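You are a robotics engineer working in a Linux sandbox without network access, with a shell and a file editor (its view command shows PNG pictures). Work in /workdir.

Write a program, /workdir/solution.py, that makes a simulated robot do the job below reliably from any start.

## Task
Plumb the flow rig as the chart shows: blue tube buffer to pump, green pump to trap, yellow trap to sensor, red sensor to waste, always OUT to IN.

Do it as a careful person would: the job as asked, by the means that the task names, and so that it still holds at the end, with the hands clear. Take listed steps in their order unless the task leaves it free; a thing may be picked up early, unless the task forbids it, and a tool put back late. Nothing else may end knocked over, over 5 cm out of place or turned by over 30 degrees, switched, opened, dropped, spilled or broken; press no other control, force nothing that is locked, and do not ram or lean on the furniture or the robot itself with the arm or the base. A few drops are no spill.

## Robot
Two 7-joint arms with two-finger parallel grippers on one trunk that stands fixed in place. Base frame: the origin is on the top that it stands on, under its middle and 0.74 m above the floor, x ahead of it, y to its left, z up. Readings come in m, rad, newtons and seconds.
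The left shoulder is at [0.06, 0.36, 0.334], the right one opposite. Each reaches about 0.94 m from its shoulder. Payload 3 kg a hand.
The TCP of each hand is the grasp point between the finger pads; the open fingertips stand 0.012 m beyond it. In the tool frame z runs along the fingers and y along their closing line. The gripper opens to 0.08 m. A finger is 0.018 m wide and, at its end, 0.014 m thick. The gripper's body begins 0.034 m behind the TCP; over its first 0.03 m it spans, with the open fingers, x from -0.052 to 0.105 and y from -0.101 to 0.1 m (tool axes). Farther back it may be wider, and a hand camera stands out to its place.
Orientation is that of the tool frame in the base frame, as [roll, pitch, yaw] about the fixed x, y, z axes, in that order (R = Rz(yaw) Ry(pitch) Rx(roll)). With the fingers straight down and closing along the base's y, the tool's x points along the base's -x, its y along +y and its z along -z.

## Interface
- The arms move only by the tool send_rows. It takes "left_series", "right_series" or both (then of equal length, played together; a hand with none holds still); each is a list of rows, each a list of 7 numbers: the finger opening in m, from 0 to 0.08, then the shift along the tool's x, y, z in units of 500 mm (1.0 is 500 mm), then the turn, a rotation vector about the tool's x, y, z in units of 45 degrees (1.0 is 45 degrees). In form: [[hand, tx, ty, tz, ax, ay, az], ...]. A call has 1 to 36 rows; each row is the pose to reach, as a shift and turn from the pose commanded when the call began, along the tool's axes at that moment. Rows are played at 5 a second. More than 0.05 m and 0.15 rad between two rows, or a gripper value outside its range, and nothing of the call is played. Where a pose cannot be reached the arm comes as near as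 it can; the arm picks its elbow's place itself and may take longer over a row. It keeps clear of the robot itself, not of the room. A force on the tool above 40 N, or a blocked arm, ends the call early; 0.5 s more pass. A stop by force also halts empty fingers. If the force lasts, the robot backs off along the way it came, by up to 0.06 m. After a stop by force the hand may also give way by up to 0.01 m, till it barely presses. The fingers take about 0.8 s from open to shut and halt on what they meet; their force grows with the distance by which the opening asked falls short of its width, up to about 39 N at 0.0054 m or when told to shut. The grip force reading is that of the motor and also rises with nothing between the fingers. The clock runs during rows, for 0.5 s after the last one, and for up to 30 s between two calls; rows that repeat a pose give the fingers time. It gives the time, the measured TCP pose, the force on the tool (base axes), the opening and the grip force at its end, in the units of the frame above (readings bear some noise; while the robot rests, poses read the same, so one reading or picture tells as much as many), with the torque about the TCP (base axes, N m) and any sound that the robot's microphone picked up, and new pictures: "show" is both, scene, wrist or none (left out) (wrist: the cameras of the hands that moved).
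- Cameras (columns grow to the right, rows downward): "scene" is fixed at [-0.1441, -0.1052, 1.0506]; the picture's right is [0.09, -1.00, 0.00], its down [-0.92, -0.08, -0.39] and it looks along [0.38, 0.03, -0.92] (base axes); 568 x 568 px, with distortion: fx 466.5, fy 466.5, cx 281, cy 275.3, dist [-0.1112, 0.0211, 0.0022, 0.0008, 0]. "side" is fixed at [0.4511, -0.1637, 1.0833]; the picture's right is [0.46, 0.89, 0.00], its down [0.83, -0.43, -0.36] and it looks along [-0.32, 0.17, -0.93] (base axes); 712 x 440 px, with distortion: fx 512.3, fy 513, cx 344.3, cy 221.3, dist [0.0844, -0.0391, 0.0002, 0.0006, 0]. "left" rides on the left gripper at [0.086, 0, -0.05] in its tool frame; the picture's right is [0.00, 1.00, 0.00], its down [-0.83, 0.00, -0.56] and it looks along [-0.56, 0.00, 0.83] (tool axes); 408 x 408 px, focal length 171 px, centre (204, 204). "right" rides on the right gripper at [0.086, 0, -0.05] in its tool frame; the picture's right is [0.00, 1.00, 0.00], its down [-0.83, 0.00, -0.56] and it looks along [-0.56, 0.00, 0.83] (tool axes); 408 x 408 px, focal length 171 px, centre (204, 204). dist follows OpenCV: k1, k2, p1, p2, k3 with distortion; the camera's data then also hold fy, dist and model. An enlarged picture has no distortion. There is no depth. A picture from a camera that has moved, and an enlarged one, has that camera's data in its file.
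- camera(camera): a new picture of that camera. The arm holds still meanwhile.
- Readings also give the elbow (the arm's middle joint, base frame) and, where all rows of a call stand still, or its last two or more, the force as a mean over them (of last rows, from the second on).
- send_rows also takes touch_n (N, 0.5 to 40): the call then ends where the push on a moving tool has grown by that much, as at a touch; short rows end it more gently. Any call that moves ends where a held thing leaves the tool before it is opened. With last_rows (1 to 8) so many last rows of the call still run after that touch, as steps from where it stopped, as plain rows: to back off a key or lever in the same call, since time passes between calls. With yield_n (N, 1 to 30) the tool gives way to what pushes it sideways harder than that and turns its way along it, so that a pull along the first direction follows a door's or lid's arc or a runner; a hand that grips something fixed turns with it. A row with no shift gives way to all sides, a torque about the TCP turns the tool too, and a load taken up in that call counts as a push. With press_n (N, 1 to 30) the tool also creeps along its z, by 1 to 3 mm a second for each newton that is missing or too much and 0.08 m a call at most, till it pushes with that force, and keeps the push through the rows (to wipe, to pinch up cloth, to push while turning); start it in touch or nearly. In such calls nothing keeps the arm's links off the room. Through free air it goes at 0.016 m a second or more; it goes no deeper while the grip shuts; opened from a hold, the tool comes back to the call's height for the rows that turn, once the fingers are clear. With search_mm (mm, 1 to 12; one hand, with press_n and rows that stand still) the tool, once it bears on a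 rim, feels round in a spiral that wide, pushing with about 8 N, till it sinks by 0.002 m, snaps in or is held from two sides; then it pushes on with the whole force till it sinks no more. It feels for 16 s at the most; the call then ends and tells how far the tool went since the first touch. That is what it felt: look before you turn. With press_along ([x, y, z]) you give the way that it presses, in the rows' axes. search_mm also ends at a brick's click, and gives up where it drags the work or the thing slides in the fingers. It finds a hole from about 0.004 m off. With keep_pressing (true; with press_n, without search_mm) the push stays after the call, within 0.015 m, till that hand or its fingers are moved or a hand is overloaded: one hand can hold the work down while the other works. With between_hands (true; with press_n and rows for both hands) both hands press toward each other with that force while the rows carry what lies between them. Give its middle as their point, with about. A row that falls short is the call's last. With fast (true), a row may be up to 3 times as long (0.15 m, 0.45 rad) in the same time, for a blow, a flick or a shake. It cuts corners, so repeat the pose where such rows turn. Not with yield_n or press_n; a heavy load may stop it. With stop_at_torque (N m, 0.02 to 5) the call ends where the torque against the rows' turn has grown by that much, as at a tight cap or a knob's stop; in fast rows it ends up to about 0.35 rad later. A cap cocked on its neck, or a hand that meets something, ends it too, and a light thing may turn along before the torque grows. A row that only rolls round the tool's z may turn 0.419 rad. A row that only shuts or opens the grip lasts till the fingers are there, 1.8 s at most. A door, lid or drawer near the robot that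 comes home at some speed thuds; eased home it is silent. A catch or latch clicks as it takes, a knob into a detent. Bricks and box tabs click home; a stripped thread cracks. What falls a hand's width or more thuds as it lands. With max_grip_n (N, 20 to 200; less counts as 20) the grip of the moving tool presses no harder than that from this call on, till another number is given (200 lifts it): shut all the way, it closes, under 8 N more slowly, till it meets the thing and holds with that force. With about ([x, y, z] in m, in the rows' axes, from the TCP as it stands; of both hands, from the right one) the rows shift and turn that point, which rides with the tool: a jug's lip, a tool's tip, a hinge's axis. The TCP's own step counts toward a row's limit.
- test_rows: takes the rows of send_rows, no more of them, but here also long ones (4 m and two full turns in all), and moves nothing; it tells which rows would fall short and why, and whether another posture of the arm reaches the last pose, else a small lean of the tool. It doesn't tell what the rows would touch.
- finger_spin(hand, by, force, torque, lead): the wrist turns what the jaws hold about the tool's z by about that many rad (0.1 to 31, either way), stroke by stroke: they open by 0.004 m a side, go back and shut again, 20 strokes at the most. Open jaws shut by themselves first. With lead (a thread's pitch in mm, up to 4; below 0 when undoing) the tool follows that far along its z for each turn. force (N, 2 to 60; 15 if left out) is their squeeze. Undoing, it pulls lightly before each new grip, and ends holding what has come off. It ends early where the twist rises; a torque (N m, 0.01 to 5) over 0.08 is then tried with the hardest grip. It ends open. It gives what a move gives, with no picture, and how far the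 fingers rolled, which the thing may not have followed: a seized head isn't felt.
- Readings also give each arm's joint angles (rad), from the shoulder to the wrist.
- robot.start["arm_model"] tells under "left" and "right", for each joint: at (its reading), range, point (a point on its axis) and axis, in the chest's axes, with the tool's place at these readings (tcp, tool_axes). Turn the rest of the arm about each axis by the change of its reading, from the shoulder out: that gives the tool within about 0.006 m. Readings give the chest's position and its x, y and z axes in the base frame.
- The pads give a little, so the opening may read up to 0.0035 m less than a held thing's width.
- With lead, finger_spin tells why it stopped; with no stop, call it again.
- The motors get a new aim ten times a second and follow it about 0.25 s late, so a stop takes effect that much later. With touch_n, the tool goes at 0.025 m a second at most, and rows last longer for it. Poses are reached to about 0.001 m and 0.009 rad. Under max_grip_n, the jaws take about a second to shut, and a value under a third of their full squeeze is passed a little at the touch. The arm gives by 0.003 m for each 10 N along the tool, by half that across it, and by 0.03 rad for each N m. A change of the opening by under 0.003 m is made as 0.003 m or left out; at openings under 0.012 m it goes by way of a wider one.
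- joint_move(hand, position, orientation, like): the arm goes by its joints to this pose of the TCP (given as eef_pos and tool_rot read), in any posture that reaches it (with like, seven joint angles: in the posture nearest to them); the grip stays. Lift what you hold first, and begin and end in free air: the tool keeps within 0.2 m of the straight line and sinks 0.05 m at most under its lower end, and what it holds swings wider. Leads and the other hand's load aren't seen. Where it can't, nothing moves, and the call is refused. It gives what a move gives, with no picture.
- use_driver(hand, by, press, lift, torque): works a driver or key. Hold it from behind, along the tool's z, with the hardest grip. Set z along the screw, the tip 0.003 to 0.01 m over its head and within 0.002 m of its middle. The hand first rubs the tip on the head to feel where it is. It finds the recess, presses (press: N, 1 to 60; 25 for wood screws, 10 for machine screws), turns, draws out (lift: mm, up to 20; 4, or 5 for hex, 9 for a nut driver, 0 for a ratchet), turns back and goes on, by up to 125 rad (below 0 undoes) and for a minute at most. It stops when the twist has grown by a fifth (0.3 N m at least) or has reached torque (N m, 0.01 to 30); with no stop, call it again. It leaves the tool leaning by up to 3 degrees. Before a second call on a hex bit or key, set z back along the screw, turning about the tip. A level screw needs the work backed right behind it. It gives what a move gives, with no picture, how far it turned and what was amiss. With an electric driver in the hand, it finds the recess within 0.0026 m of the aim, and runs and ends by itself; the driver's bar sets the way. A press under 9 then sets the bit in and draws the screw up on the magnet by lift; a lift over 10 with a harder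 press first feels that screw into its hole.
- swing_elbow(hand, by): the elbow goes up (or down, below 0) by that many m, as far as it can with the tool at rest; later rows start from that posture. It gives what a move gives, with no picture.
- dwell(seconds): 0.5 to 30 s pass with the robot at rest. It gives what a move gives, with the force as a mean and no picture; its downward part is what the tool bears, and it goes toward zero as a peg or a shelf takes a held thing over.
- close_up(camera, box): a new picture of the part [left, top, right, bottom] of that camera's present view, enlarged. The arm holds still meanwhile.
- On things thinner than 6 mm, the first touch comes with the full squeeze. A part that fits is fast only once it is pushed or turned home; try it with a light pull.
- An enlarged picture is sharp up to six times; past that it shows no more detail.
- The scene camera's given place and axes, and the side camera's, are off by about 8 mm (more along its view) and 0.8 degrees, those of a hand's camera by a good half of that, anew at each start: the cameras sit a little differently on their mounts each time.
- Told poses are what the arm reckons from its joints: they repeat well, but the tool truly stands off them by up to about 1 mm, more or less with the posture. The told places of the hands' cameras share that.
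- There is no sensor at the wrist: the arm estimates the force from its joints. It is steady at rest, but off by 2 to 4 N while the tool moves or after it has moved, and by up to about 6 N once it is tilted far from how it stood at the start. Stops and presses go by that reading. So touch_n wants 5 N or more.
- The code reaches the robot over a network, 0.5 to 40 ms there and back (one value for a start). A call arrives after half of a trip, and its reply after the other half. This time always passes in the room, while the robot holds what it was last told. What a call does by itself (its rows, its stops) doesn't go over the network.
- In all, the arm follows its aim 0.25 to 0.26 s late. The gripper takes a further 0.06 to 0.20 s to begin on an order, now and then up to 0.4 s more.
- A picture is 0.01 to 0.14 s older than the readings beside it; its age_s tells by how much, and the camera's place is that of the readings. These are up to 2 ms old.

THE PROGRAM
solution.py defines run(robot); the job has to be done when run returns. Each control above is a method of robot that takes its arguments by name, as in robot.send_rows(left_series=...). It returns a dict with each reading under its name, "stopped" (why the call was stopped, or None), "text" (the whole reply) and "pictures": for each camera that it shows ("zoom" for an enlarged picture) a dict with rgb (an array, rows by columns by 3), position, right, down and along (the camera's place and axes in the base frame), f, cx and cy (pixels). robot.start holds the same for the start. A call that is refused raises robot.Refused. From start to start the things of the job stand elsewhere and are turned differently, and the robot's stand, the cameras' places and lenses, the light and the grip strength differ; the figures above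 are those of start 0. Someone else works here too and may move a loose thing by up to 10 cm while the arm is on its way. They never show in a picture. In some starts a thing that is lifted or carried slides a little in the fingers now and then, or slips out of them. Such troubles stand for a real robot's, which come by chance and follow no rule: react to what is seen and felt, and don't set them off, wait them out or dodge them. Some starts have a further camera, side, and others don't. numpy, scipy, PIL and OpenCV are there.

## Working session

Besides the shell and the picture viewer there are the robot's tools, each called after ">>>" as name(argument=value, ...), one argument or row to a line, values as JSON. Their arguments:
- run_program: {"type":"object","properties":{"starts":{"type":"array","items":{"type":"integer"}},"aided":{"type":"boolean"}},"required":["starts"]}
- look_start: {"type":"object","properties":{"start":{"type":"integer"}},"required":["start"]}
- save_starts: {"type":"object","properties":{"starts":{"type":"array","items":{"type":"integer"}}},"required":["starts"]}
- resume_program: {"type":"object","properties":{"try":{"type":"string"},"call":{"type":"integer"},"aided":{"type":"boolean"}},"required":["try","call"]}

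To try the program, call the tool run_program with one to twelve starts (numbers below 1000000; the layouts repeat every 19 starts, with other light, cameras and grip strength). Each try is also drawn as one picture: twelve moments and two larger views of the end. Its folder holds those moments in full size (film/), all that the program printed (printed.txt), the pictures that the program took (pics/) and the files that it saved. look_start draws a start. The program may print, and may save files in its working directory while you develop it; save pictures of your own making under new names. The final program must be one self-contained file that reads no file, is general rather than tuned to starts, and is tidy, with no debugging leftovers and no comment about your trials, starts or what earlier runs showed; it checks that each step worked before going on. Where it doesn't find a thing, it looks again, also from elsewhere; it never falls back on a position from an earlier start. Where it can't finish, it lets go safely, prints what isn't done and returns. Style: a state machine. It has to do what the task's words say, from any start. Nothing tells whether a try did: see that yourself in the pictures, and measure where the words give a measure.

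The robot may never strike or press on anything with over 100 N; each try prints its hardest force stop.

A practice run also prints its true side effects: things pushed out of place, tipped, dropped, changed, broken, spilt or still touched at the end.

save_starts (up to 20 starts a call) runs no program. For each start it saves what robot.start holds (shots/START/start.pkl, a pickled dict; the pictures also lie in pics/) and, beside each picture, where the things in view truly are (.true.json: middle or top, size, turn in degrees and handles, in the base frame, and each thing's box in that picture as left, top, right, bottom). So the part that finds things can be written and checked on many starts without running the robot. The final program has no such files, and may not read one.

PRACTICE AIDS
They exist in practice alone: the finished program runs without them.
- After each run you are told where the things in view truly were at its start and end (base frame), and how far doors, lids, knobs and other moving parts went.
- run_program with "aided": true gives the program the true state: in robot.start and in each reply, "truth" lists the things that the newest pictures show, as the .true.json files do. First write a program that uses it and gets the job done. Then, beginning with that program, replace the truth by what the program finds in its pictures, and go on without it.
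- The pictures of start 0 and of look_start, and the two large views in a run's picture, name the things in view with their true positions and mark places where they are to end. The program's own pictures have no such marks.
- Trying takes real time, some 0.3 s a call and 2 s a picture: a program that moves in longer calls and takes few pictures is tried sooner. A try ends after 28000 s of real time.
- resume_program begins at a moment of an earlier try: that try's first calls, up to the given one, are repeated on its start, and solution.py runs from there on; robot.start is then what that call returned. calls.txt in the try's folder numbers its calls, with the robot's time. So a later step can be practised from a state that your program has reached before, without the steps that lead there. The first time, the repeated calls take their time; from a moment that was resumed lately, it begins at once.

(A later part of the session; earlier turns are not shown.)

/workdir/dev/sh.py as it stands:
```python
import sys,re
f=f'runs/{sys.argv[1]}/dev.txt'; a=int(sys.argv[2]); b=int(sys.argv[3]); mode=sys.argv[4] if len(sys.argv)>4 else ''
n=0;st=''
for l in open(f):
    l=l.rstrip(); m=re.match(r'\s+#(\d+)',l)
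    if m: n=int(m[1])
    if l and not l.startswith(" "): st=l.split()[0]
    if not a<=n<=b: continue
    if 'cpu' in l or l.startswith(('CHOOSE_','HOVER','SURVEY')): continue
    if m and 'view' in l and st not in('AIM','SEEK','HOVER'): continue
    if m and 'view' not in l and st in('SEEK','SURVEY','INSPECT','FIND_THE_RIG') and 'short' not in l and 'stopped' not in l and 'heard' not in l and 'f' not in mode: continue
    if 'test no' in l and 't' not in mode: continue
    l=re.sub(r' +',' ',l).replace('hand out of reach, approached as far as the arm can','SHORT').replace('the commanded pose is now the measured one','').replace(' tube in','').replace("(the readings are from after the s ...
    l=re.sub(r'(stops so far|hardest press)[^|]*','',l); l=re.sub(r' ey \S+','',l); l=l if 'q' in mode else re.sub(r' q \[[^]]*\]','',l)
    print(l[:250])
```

```bash
cd /workdir; for r in 035_start0 035_start1 036_start2 036_start3 036_start5 036_start6 036_start14 036_start16; do grep -B1 -A2 "^FETCH" runs/$r/dev.txt | grep '#' | grep -E "send" | sed -e 's/  */ /g' -e 's/F \[[^]]*\]//' | cut -c1-130; done; python3 dev/sh.py 035_start1 370 402 fq
```

```text
 #301 414.9 send r p [ 0.5161 -0.4924 0.0374] [-68.6 13. -0.2]  w 0.0116 q [-0.2 0.4 -0.2 2.5 -0.7 0.2 1.6] ey -0.405 
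 #303 419.5 send r p [ 0.4188 -0.4905 0.4399] [-89.9 -0. 0.3]  w 0.0116 q [-0.3 -0.6 -0. 2.3 -0. 1.4 1.2] ey -0.3349 
 #377 542.4 send l p [0.4329 0.5054 0.0446] [96. 0.1 -0.1]  w 0.0118 q [-0.4 0.3 -0. 2.7 0. 0.2 1.3] ey 0.4188 
 #379 546.8 send l p [0.4196 0.4899 0.4397] [90.1 0.2 0. ]  w 0.0118 q [-0.4 -0.6 0. 2.3 0. 1.4 1.2] ey 0.322 
 #310 433.9 send r p [ 0.5593 -0.466 0.0381] [-39.5 18.1 0.2]  w 0.0115 q [ 0.1 0.5 -0.4 2.4 -0.8 -0.1 1.2] ey -0.371 
 #312 438.5 send r p [ 0.4208 -0.4888 0.4407] [-90.4 -0. -0.2]  w 0.0115 q [-0.2 -0.6 -0.1 2.3 -0.1 1.4 1.3] ey -0.3459 
 #386 559.0 send l p [0.4344 0.4997 0.044 ] [94.2 6.9 -0.2]  w 0.0115 q [-0.3 0.3 -0.1 2.7 -0.5 0.2 1.8] ey 0.416 
 #388 563.4 send l p [0.4202 0.4889 0.4406] [89.9 -0. -0. ]  w 0.0115 q [-0.3 -0.6 -0.1 2.3 -0. 1.4 1.3] ey 0.338 
 #1334 1431.0 send r p [ 0.431 -0.495 0.0387] [-90.6 12.8 -0.2]  w 0.0116 q [ 0.1 0.3 -0.4 2.7 -0.7 0.1 2. ] ey -0.3849 hardest pr
 #1336 1435.3 send r p [ 0.4191 -0.4887 0.4396] [-90. 0.3 -0. ]  w 0.0116 q [ 0.1 -0.6 -0.3 2.3 -0.2 1.4 1.4] ey -0.399 hardest pr
 #1438 1594.0 send l p [0.4338 0.4939 0.0437] [95.1 0.1 0. ]  w 0.0118 q [-0.3 0.3 -0. 2.7 -0. 0.2 1.3] ey 0.4151 hardest press of
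 #1440 1598.4 send l p [0.4185 0.4894 0.4398] [90.3 0.2 -0.3]  w 0.0118 q [-0.4 -0.6 0. 2.3 0. 1.4 1.2] ey 0.3212 hardest press of
 #319 375.3 send r p [ 0.4302 -0.4995 0.0401] [-93.6 12.8 0.1]  w 0.0118 q [ 0. 0.3 -0.4 2.7 -0.7 0.1 2. ] ey -0.387 
 #321 379.7 send r p [ 0.4203 -0.4889 0.44 ] [-89.9 0.1 0.2]  w 0.0118 q [ 0.1 -0.6 -0.3 2.3 -0.2 1.4 1.4] ey -0.3991 
 #391 496.8 send l p [0.3544 0.5182 0.0453] [106.5 -0.1 -0.1]  w 0.0118 q [-0.5 0.2 0. 2.9 -0. 0.1 1.4] ey 0.428 
 #393 501.2 send l p [0.4206 0.488 0.4393] [90.2 0.2 0. ]  w 0.0118 q [-0.5 -0.6 0.1 2.3 0.1 1.4 1.2] ey 0.307 
 #297 429.5 send r p [ 0.4325 -0.496 0.0414] [-91.3 13.1 -0.2]  w 0.0118 q [ 0. 0.3 -0.4 2.7 -0.8 0.1 2. ] ey -0.389 
 #299 433.9 send r p [ 0.4198 -0.4892 0.4393] [-90.1 -0.1 0.1]  w 0.0118 q [ 0.1 -0.6 -0.3 2.3 -0.2 1.4 1.4] ey -0.3951 
 #373 552.3 send l p [0.4301 0.5414 0.0388] [73. 21.9 -0. ]  w 0.0117 q [ 0.5 0.6 -1. 2.7 -0.9 -0.2 1.9] ey 0.315 
 #375 556.7 send l p [0.42 0.4887 0.4401] [89.5 -0. 0.1]  w 0.0117 q [ 0.6 -0.8 -0.7 2.3 -0.5 1.5 1.7] ey 0.5129 
 #505 669.6 send r p [ 0.5087 -0.5003 0.038 ] [-77. 13.2 0. ]  w 0.0118 q [-0.2 0.4 -0.2 2.5 -0.7 0.2 1.7] ey -0.4081 stops so far
 #507 674.0 send r p [ 0.4191 -0.4911 0.4399] [-90.4 -0.3 0.2]  w 0.0118 q [-0.3 -0.6 -0.1 2.3 -0. 1.4 1.3] ey -0.3379 stops so fa
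 #581 794.5 send l p [0.4889 0.5 0.0369] [87.8 29.9 0.1]  w 0.0118 q [ 0.8 0.7 -0.9 2.6 -0.1 0.1 1.7] ey 0.2329 stops so far: 2
 #583 798.8 send l p [0.4174 0.4889 0.4394] [90. -0. -0.2]  w 0.0118 q [ 2. 0.7 -2.6 2.3 0.4 1.4 0.9] ey 0.2011 stops so far: 2
 #605 844.1 send l p [0.416 0.488 0.0443] [90.2 6.9 0.2]  w 0.0114 q [-0.3 0.3 -0.1 2.7 -0.7 0.1 1.8] ey 0.4211 stops so far: 2
 #607 848.5 send l p [0.4177 0.4888 0.4406] [90.3 0.1 -0.1]  w 0.0114 q [-0.3 -0.6 -0. 2.3 -0. 1.4 1.2] ey 0.3301 stops so far: 2
 #314 435.8 send r p [ 0.4836 -0.527 0.0381] [-100.9 13.1 0.2]  w 0.0117 q [ 0. 0.4 -0.4 2.5 -0.4 0.2 1.8] ey -0.387 
 #316 440.1 send r p [ 0.4204 -0.4911 0.4399] [-89.8 -0.1 -0. ]  w 0.0117 q [ 0. -0.6 -0.3 2.3 -0.2 1.4 1.4] ey -0.39 
 #342 428.1 send r p [ 0.4719 -0.516 0.0377] [-96.6 12.8 -0.3]  w 0.0115 q [-0. 0.4 -0.3 2.6 -0.5 0.2 1.8] ey -0.3899 
 #344 432.5 send r p [ 0.4179 -0.4894 0.4399] [-90. 0.2 0.4]  w 0.0115 q [ 0. -0.6 -0.3 2.3 -0.2 1.4 1.4] ey -0.3838 
 #415 545.5 send l p [0.4319 0.5079 0.0453] [99.7 6.8 0.3]  w 0.0115 q [-0.3 0.3 -0.1 2.7 -0.5 0.2 1.8] ey 0.415 
 #417 549.8 send l p [0.42 0.4871 0.4395] [90.4 0.5 -0.2]  w 0.0115 q [-0.2 -0.6 -0.1 2.3 -0.1 1.4 1.3] ey 0.3441 
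 #370 541.3 join l p [0.4395 0.4599 0.2895] [-0. 0.1 0.1] F [0.1, 0.8, 0.2] w 0.0797 q [-0.2 -0.4 -0. 2.6 -0. 0.9 -0.3]
 target [0.44 0.46 0. ]
 #372 542.9 l p [0.46 0.4601 0.1803] [ 0. -15.1 -0.1] F [-1.1, 0.1, -0.3] w 0.0797 q [-0.2 -0. 0. 2.5 -0.1 0.9 -0.2]
 #375 544.3 l p [0.4204 0.5149 0.1602] [-0.1 -6.2 -0. ] F [-1.4, 0.6, -0.3] w 0.0797 q [-0.3 -0.1 -0.1 2.7 -0.1 0.7 -0.3]
 #378 546.0 l p [0.4199 0.4045 0.16 ] [-0.1 -6.2 -0. ] F [-2.1, -1.4, -0.4] w 0.0797 q [-0.2 -0.2 0.1 2.8 -0. 0.7 -0.1]
 conn [0.3733 0.5236 0.0065] 94 0 0.95
 conn [0.4333 0.5095 0.0092] 94 -16 0.95
 true [0.373, 0.523, 0.007] 93.0 0
 true [0.433, 0.509, 0.009] 91.0 -16
 grip [0.4338 0.5028 0.0202] [94. 7. 0.] spot -0.007 open 0.021 cost 0.07 plug side [0. 0.]
 #382 554.3 l p [0.4342 0.4987 0.0598] [94.2 6.9 -0.2] F [-0.2, 0.6, 1.0] w 0.0214 q [-0.4 0.2 -0. 2.7 -0.5 0.2 1.8]
 #383 view 65
 fit red [-1. -1.6 0.4] -0.2 0.82
TAKE red WASTE IN left
 #384 556.7 l T p [0.4342 0.5027 0.0203] [94.2 6.9 -0.2] F [-2.0, 0.0, -0.6] w 0.0214 q [-0.2 0.4 -0.2 2.7 -0.6 0.1 1.8]
 #385 557.9 l p [0.4342 0.5027 0.0203] [94.2 6.9 -0.2] F [-2.0, 0.0, -0.5] w 0.0115 q [-0.2 0.4 -0.2 2.7 -0.6 0.1 1.8]
 #386 559.0 l p [0.4344 0.4997 0.044 ] [94.2 6.9 -0.2] F [-1.5, -0.4, -0.5] w 0.0115 q [-0.3 0.3 -0.1 2.7 -0.5 0.2 1.8]
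FETCH red WASTE IN left
 #388 563.4 l p [0.4202 0.4889 0.4406] [89.9 -0. -0. ] F [-0.9, -0.4, -0.1] w 0.0115 q [-0.3 -0.6 -0.1 2.3 -0. 1.4 1.3]
 #389 566.2 join l p [0.3297 0.4295 0.4399] [ 0.2 -20. 0. ] F [0.0, -0.4, -0.7] w 0.0115 q [-0.4 -0.7 0.2 2.4 -0. 1.8 -0.3]
 #390 568.4 join l p [0.3103 0.2802 0.4396] [ 0.2 -20. 0.1] F [-2.1, -0.1, -0.8] w 0.0115 q [ 0.4 -0.7 -0.1 2.4 0. 1.8 0.4]
 #391 570.1 join l p [0.3099 0.1396 0.4403] [ 0.2 -19.9 -0. ] F [-1.5, 0.0, 0.1] w 0.0115 q [ 1.1 -0.6 -0.4 2.3 0. 1.6 0.8]
 #392 571.4 join l p [ 0.3 -0.0003 0.4401] [ 0.1 -19.8 0.1] F [-1.0, 0.6, -1.2] w 0.0115 q [ 1.4 -0.3 -0.5 2.1 0.1 1.5 0.9]
 #393 573.0 join l p [ 0.2497 -0.2008 0.4399] [0. 0.1 0.1] F [-0.4, -0.5, 0.3] w 0.0115 q [ 1.4 0.1 -0.1 1.7 0. 1.4 1.2]
 #394 577.4 l p [ 0.2402 -0.2002 0.12 ] [ 0. 9.8 -0. ] F [0.0, 0.6, 0.7] w 0.0115 q [ 1.4 0.4 -0.2 2.1 -0.2 0.6 1.4]
CARRY red WASTE IN left
 #396 580.8 l T p [ 0.2365 -0.2238 0.0549] [ 0.2 25. -0.5] F [-0.3, 1.3, -0.2] w 0.0115 q [ 1.7 0.6 -0.4 2. -0.5 0.5 1.8]
 #397 581.9 l p [ 0.2365 -0.2237 0.0547] [-0.1 25. 0.1] F [-0.5, 1.5, -0.2] w 0.0115 q [ 1.7 0.6 -0.4 2. -0.5 0.5 1.8]
AIM red WASTE IN left
 #398 view 66
 held (array([ 2.8, -0.5, -0.7]), 4) true (array([ 0.5, -0.3, -0.3]), 3)
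 #400 584.4 l p [ 0.2422 -0.2244 0.0557] [ 0.1 22.9 -0.4] F [-1.3, 1.1, 0.4] w 0.0115 q [ 1.6 0.6 -0.3 2. -0.4 0.5 1.8]
PRESS red WASTE IN left
 #401 593.8 l P p [ 0.2598 -0.2237 0.0565] [-1.6 20.1 0.7] F [-1.0, 1.4, 0.5] w 0.0115 q [ 1.6 0.6 -0.3 2. -0.4 0.5 1.7] the left went: [0.0082, 0.0003, 0.0008] | heard: snap | stopped in row 3 (left hand): it sank and bears again, or is held from tw
 #402 595.1 l p [ 0.2598 -0.2237 0.0565] [-1.6 20.1 0.8] F [-0.8, 1.4, 0.3] w 0.0315 q [ 1.6 0.6 -0.3 2. -0.4 0.5 1.7]
```

```bash
cd /workdir; sed -n 150,383p src/b_see.py
```

```text
        rims = view.project(connector.rims(*part))
        hull = rims[cv2.convexHull(rims.astype(np.float32), returnPoints=False)[:, 0]]
        edges = np.roll(hull, -1, axis=0) - hull + 1e-9
        normals = unit(edges[:, ::-1] * [1, -1])
        distances.append((pixels @ normals.T - (hull * normals).sum(axis=1)).max(axis=1))
    return np.min(distances, axis=0)


def fit_connector(views, colour, guess, spread, rounds=2):
    """Move a guessed connector till its outline covers its colour in all the views.

    spread: how far it may be off along its axis, sideways, upward, in heading and in pitch."""
    frame = attitude(heading_of(guess.axis), pitch_of(guess.axis))
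    spread, state = np.array([*spread, 0.0002]), np.zeros(6)  # the last one swells the outline
    views = [view for view in views if view.shows(guess.centre, 5)]

    def moved(change):
        change = change * spread
        return Connector(guess.centre + frame @ change[:3], frame @ attitude(*change[3:5])[:, 0])

    def cover(change, view, pixels):
        outside = outline_distance(view, moved(change), pixels) * view.pixel_size(guess.centre)
        return 0.5 - 0.5 * np.tanh((outside - (change[5] - 0.5) * spread[5]) / 0.0006)

    def errors(change):
        return np.concatenate([change] + [0.3 * (cover(change, view, pixels) - seen) * weight
                                          for view, pixels, seen, weight in patches])

    if not views:
        return Connector(guess.centre, guess.axis, 0.0)
    for _ in range(rounds):
        patches, connector = [], moved(state)
        for view in views:
            size = view.pixel_size(guess.centre)
            pixels = view.project(connector.centre) + grid(
                *[np.arange(-0.026, 0.026, 0.0007) / size] * 2).reshape(-1, 2)
            keep = (outline_distance(view, connector, pixels) * size < 0.004) & np.all(
                (pixels > 0) & (pixels < len(view.grey) - 1), axis=1)
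            where = pixels[None, keep].astype(np.float32)
            seen, other = (cv2.remap(image, where, None, cv2.INTER_LINEAR)[0]
                           for image in (view.paints[colour], view.covered(colour)))
            patches.append((view, pixels[keep], seen, 1.0 - other))
        state = least_squares(errors, state, max_nfev=12, ftol=1e-3, xtol=1e-3).x
    connector, overlaps = moved(state), []
    for view, pixels, seen, weight in patches:
        model = cover(state, view, pixels)
        overlaps.append((np.minimum(model, seen) * weight).sum()
                        / max((np.maximum(model, seen) * weight).sum(), 1.0))
    connector.quality = float(np.mean(overlaps))
    return connector


def connector_stencil(heading, step):
    """Weights that favour a connector with that heading on a map of one colour."""
    span = step * np.arange(-int(0.028 / step), int(0.028 / step) + 1)
    along, side, _ = np.moveaxis(grid(span, span, [0.0])[:, :, 0] @ attitude(heading), -1, 0)
    side = np.abs(side)
    beside = (along > COLLAR[0] + 0.001) & (along < COLLAR[1] - 0.001)
    behind = (along > RELIEF[0] - 0.005) & (along < COLLAR[0] - 0.002)
    ahead = (along > COLLAR[1] + 0.002) & (along < COLLAR[1] + 0.007)
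    parts = ((0.5, beside & (side < 0.003)), (0.4, beside & (side > 0.003) & (side < 0.0058)),
             (0.1, behind & (side < 0.002)), (-0.4, beside & (side > 0.0085) & (side < 0.011)),
             (-0.3, behind & (side > 0.0055) & (side < 0.009)), (-0.3, ahead & (side < 0.004)))
    return sum(weight * part / part.sum() for weight, part in parts).astype(np.float32)


def spot_connectors(views, colour, rig, near, heights, least, reach=0.125):
    """Rough places of the connectors of one colour, the likeliest first.

    They are sought on a strip of the table about a place, before the rig or in a siding."""
    step = 0.0012
    xs = np.arange(-rig.origin[0] - 0.02, 0.0, step) + 0.32 * in_siding(near)
    ys = rig.to_rig(near)[1] + np.arange(-reach, reach, step)
    headings = np.arange(0.0, 360.0, 15.0)
    stencils = [connector_stencil(heading, step) for heading in headings]
    others = [view.covered(colour) for view in views]
    best = np.zeros((len(xs), len(ys)), np.float32)
    best_height, best_heading = best.copy(), best.copy()
    for height in heights:
        points = rig.to_base(grid(xs, ys, [height])[:, :, 0])
        own = np.array([view.sample(view.paints[colour], points) for view in views])
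        hidden = np.array([view.sample(other, points, 1.0) for view, other in zip(views, others)])
        solid = np.minimum((own + 0.8 * hidden).min(axis=0), own.max(axis=0) + 0.4 * hidden.min(0))
        if not solid.any():
            continue
        for heading, stencil in zip(headings, stencils):
            score = cv2.filter2D(solid, -1, stencil, borderType=cv2.BORDER_CONSTANT) - height
            better = score > best
            best[better] = score[better]
            best_height[better], best_heading[better] = height, heading
    found = []
    while best.max() > least and len(found) < 5:
        i, j = np.unravel_index(best.argmax(), best.shape)
        found.append(Connector(rig.to_base([xs[i], ys[j], best_height[i, j]]),
                               attitude(rig.yaw + best_heading[i, j])[:, 0], float(best[i, j])))
        way = attitude(best_heading[i, j])[1::-1, 0] / step
        ends = [tuple(int(value) for value in [j, i] + along * way) for along in (-0.02, 0.006)]
        cv2.line(best, *ends, 0.0, int(0.018 / step))
    return found


def settled(connector):
    """The connector resting on the table, if it was measured to lie about that low."""
    axis = connector.axis if abs(pitch_of(connector.axis)) > 2.5 else connector.axis * [1, 1, 0]
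    resting = Connector(connector.centre.copy(), unit(axis), connector.quality)
    resting.centre[2] -= resting.rims(*COLLAR)[:, 2].min()
    return resting if connector.centre[2] < resting.centre[2] + 0.0015 else connector


def measure_connectors(views, colour, rig, near):
    """The connectors of one colour near a place, measured in several views."""
    heights = (0.0065, 0.011, 0.017, 0.024, 0.032, 0.040, PORT_HEIGHT)
    found = []
    for rough in spot_connectors(views, colour, rig, near, heights, 0.45):
        fits = [rough]
        for sign in (1, -1, -1):  # nose and tail are easily mistaken for each other
            guess = Connector(fits[-1].centre, sign * fits[-1].axis)
            fits.append(fit_connector(views, colour, guess, (0.005, 0.005, 0.005, 15, 15)))
        found.append(settled(max(fits[1:], key=lambda fit: fit.quality)))
    kept = []
    for fit in sorted(found, key=lambda fit: -fit.quality):
        sight = unit(fit.centre - views[0].origin)
        apart = [np.linalg.norm(np.cross(fit.centre - one.centre, sight)) for one in kept]
        if fit.quality > 0.65 and min(apart, default=1.0) > 0.011:
            kept.append(fit)
    return kept[:2]


def measure_held(view, colour, expected):
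    """The pose of a connector between the fingers, seen from behind; None if it doesn't show.

    Slid and pitched versions of the expected pose are scored by the edges at its three rims."""
    smooth = cv2.GaussianBlur(view.rgb, (0, 0), 1.5)
    tint = cv2.cvtColor(np.float32([[[PAINTS[colour][0], 1, 1]]]), cv2.COLOR_HSV2RGB)[0, 0]
    tint = unit(tint - tint.mean())
    rear, front, radius = COLLAR[0] + 0.001, COLLAR[1] - 0.0005, COLLAR[2] - 0.0002  # chamfered
    face, side = expected.place([rear, 0.0, 0.0]), expected.axes[:, 1]
    sight = unit(face - view.origin)
    slides = grid(np.linspace(-0.009, 0.009, 7), np.linspace(-0.0012, 0.0012, 7),
                  np.linspace(-0.01, 0.01, 51)).reshape(-1, 3)
    faces = face + slides @ np.array([sight, side, np.cross(sight, side)])
    best, found = 1.35, None
    for pitch in range(-40, 51, 2):
        axes = expected.axes @ attitude(0.0, pitch)
        outward = CIRCLE @ axes[:, 1:].T

        def edge(along, size):
            """The colours just inside a rim, and their step to those just outside."""
            middles = faces[:, None] + (along - rear) * axes[:, 0]
            inside, outside = (view.sample(smooth, middles + (size + offset) * outward)
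                               for offset in (-0.0003, 0.0003))
            return inside, inside - outside

        inside, step = edge(rear, radius)
        score = np.tanh(np.linalg.norm(step, axis=2) / 0.06) * np.clip(inside @ tint / 0.08, 0, 1)
        step = edge(RELIEF[0] + 0.0007, RELIEF[2] - 0.0001)[1]
        score += np.tanh(np.linalg.norm(step, axis=2) / 0.03)
        to_camera = unit(view.origin - face - (front - rear) * axes[:, 0] - radius * outward)
        in_sight = np.clip((to_camera * outward).sum(axis=1) / 0.08, 0, 1)
        score += 1.5 * in_sight * (np.tanh(edge(front, radius)[1] @ tint / 0.04) - 0.55)
        score = score.mean(axis=1) - 0.002 * abs(pitch) - 12.5 * np.abs(slides[:, 0])
        if score.max() > best:
            best, found = score.max(), Pose(faces[score.argmax()] - rear * axes[:, 0], axes)
    return found if found and stray_share(view, colour, found) < 0.08 else None


def stray_share(view, colour, pose):
    """How much of the thick coloured thing between the fingers lies outside a connector's pose."""
    size = view.pixel_size(pose.position)
    disc = cv2.getStructuringElement(cv2.MORPH_ELLIPSE, (int(0.0045 / size) * 2 + 1,) * 2)
    coloured = (view.paints[colour] > 0.4).astype(np.uint8)
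    pixels = np.argwhere(cv2.morphologyEx(coloured, cv2.MORPH_OPEN, disc, borderValue=0))[::7, ::-1]
    pixels = pixels[np.abs(pixels[:, 0] - view.project(pose.position)[0]) * size < COLLAR[2]]
    outside = outline_distance(view, Connector(pose.position, pose.axes[:, 0]), pixels) * size
    return np.count_nonzero(outside > 0.0012) / max(len(pixels), 1)


def nose_points(views, colour, rig, near):
    """Points (x, y, z, radius) on the white noses of the connectors of one colour near a place."""
    found = spot_connectors(views, colour, rig, near, (0.0065, 0.011), 0.6)
    points = [np.r_[point, NOSE[2]] for one in found for point in one.at([0.014, 0.018])]
    return np.reshape(points, (-1, 4))


def tube_points(views, colour, rig):
    """Points (x, y, z, radius) on the middle line of a tube, as the first view shows it."""
    ridges, gaps = [], []
    for view in views:
        depth = cv2.distanceTransform((view.paints[colour] > 0.5).astype(np.uint8), cv2.DIST_L2, 5)
        ridge = (depth > 1.5) & (depth > cv2.dilate(depth, np.ones((5, 5))) - 0.8)
        gap = cv2.distanceTransform((~ridge).astype(np.uint8), cv2.DIST_L2, 5)
        ridges.append((ridge, depth))
        gaps.append(np.where(view.covered(colour) > 0.5, np.minimum(gap, 2.5), gap))
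    first, (ridge, depth) = views[0], ridges[0]
    rows, columns = np.nonzero(ridge)
    rays = first.rays(np.stack([columns, rows], axis=1).astype(float))
    down = rays[:, 2] < -0.2
    rays, widths = rays[down][:20000], depth[rows, columns][down][:20000]
    if not len(rays):
        return np.zeros((0, 4))
    heights = np.arange(TUBE_RADIUS, 0.08, 0.001)
    points = first.origin + rays[:, None] * ((heights - first.origin[2]) / rays[:, 2:])[..., None]
    miss = sum(np.minimum(view.sample(gap, points, 3.5), 8.0)
               for view, gap in zip(views[1:], gaps[1:])) / max(len(views) - 1, 1)
    level = (miss + 25.0 * heights).argmin(axis=1)
    index = np.arange(len(level))
    points, miss = points[index, level], miss[index, level]
    radii = np.clip(widths * first.pixel_size(points), TUBE_RADIUS, COLLAR[2])
    off_the_rig = (rig.to_rig(points)[:, 0] < 0.0) | in_siding(points)
    cloud = np.c_[points, radii][(miss < 4.0) & off_the_rig]
    _, cell = np.unique(np.round(cloud[:, :2] / 0.002), axis=0, return_inverse=True)
    cell = cell.ravel()
    return np.array([np.median(cloud[cell == k], axis=0) for k in np.unique(cell)]).reshape(-1, 4)


def trace_tube(connector, cloud, length=0.19, step=0.007):
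    """Follow a tube back from its connector, also across short stretches where it is hidden.

    Returns a list of (distance along the tube, point, way to the connector)."""
    cloud, flatten = cloud[cloud[:, 3] < 0.005, :3], np.array([1.0, 1.0, 0.4])  # heights are rough
    points, distances = list(connector.at([COLLAR[0], RELIEF[0]])), [-COLLAR[0], -RELIEF[0]]
    while len(cloud) and distances[-1] < length:
        offsets = (cloud - points[-1]) * flatten
        spans = np.linalg.norm(offsets, axis=1) + 1e-9
        ahead = offsets @ unit((points[-1] - points[-2]) * flatten) / spans
        costs = np.where((spans > step) & (ahead > 0.2), spans * (4.0 - 3.0 * ahead), np.inf)
        if costs.min() > 0.08:
            break
        near = np.linalg.norm(offsets - offsets[costs.argmin()], axis=1) < 0.003
        points.append(np.median(cloud[near], axis=0))
        distances.append(distances[-1] + np.linalg.norm(points[-1] - points[-2]))
    return [(distance, point, unit(before - after)) for distance, before, point, after
            in zip(distances[2:], points[1:], points[2:], points[3:])]
```

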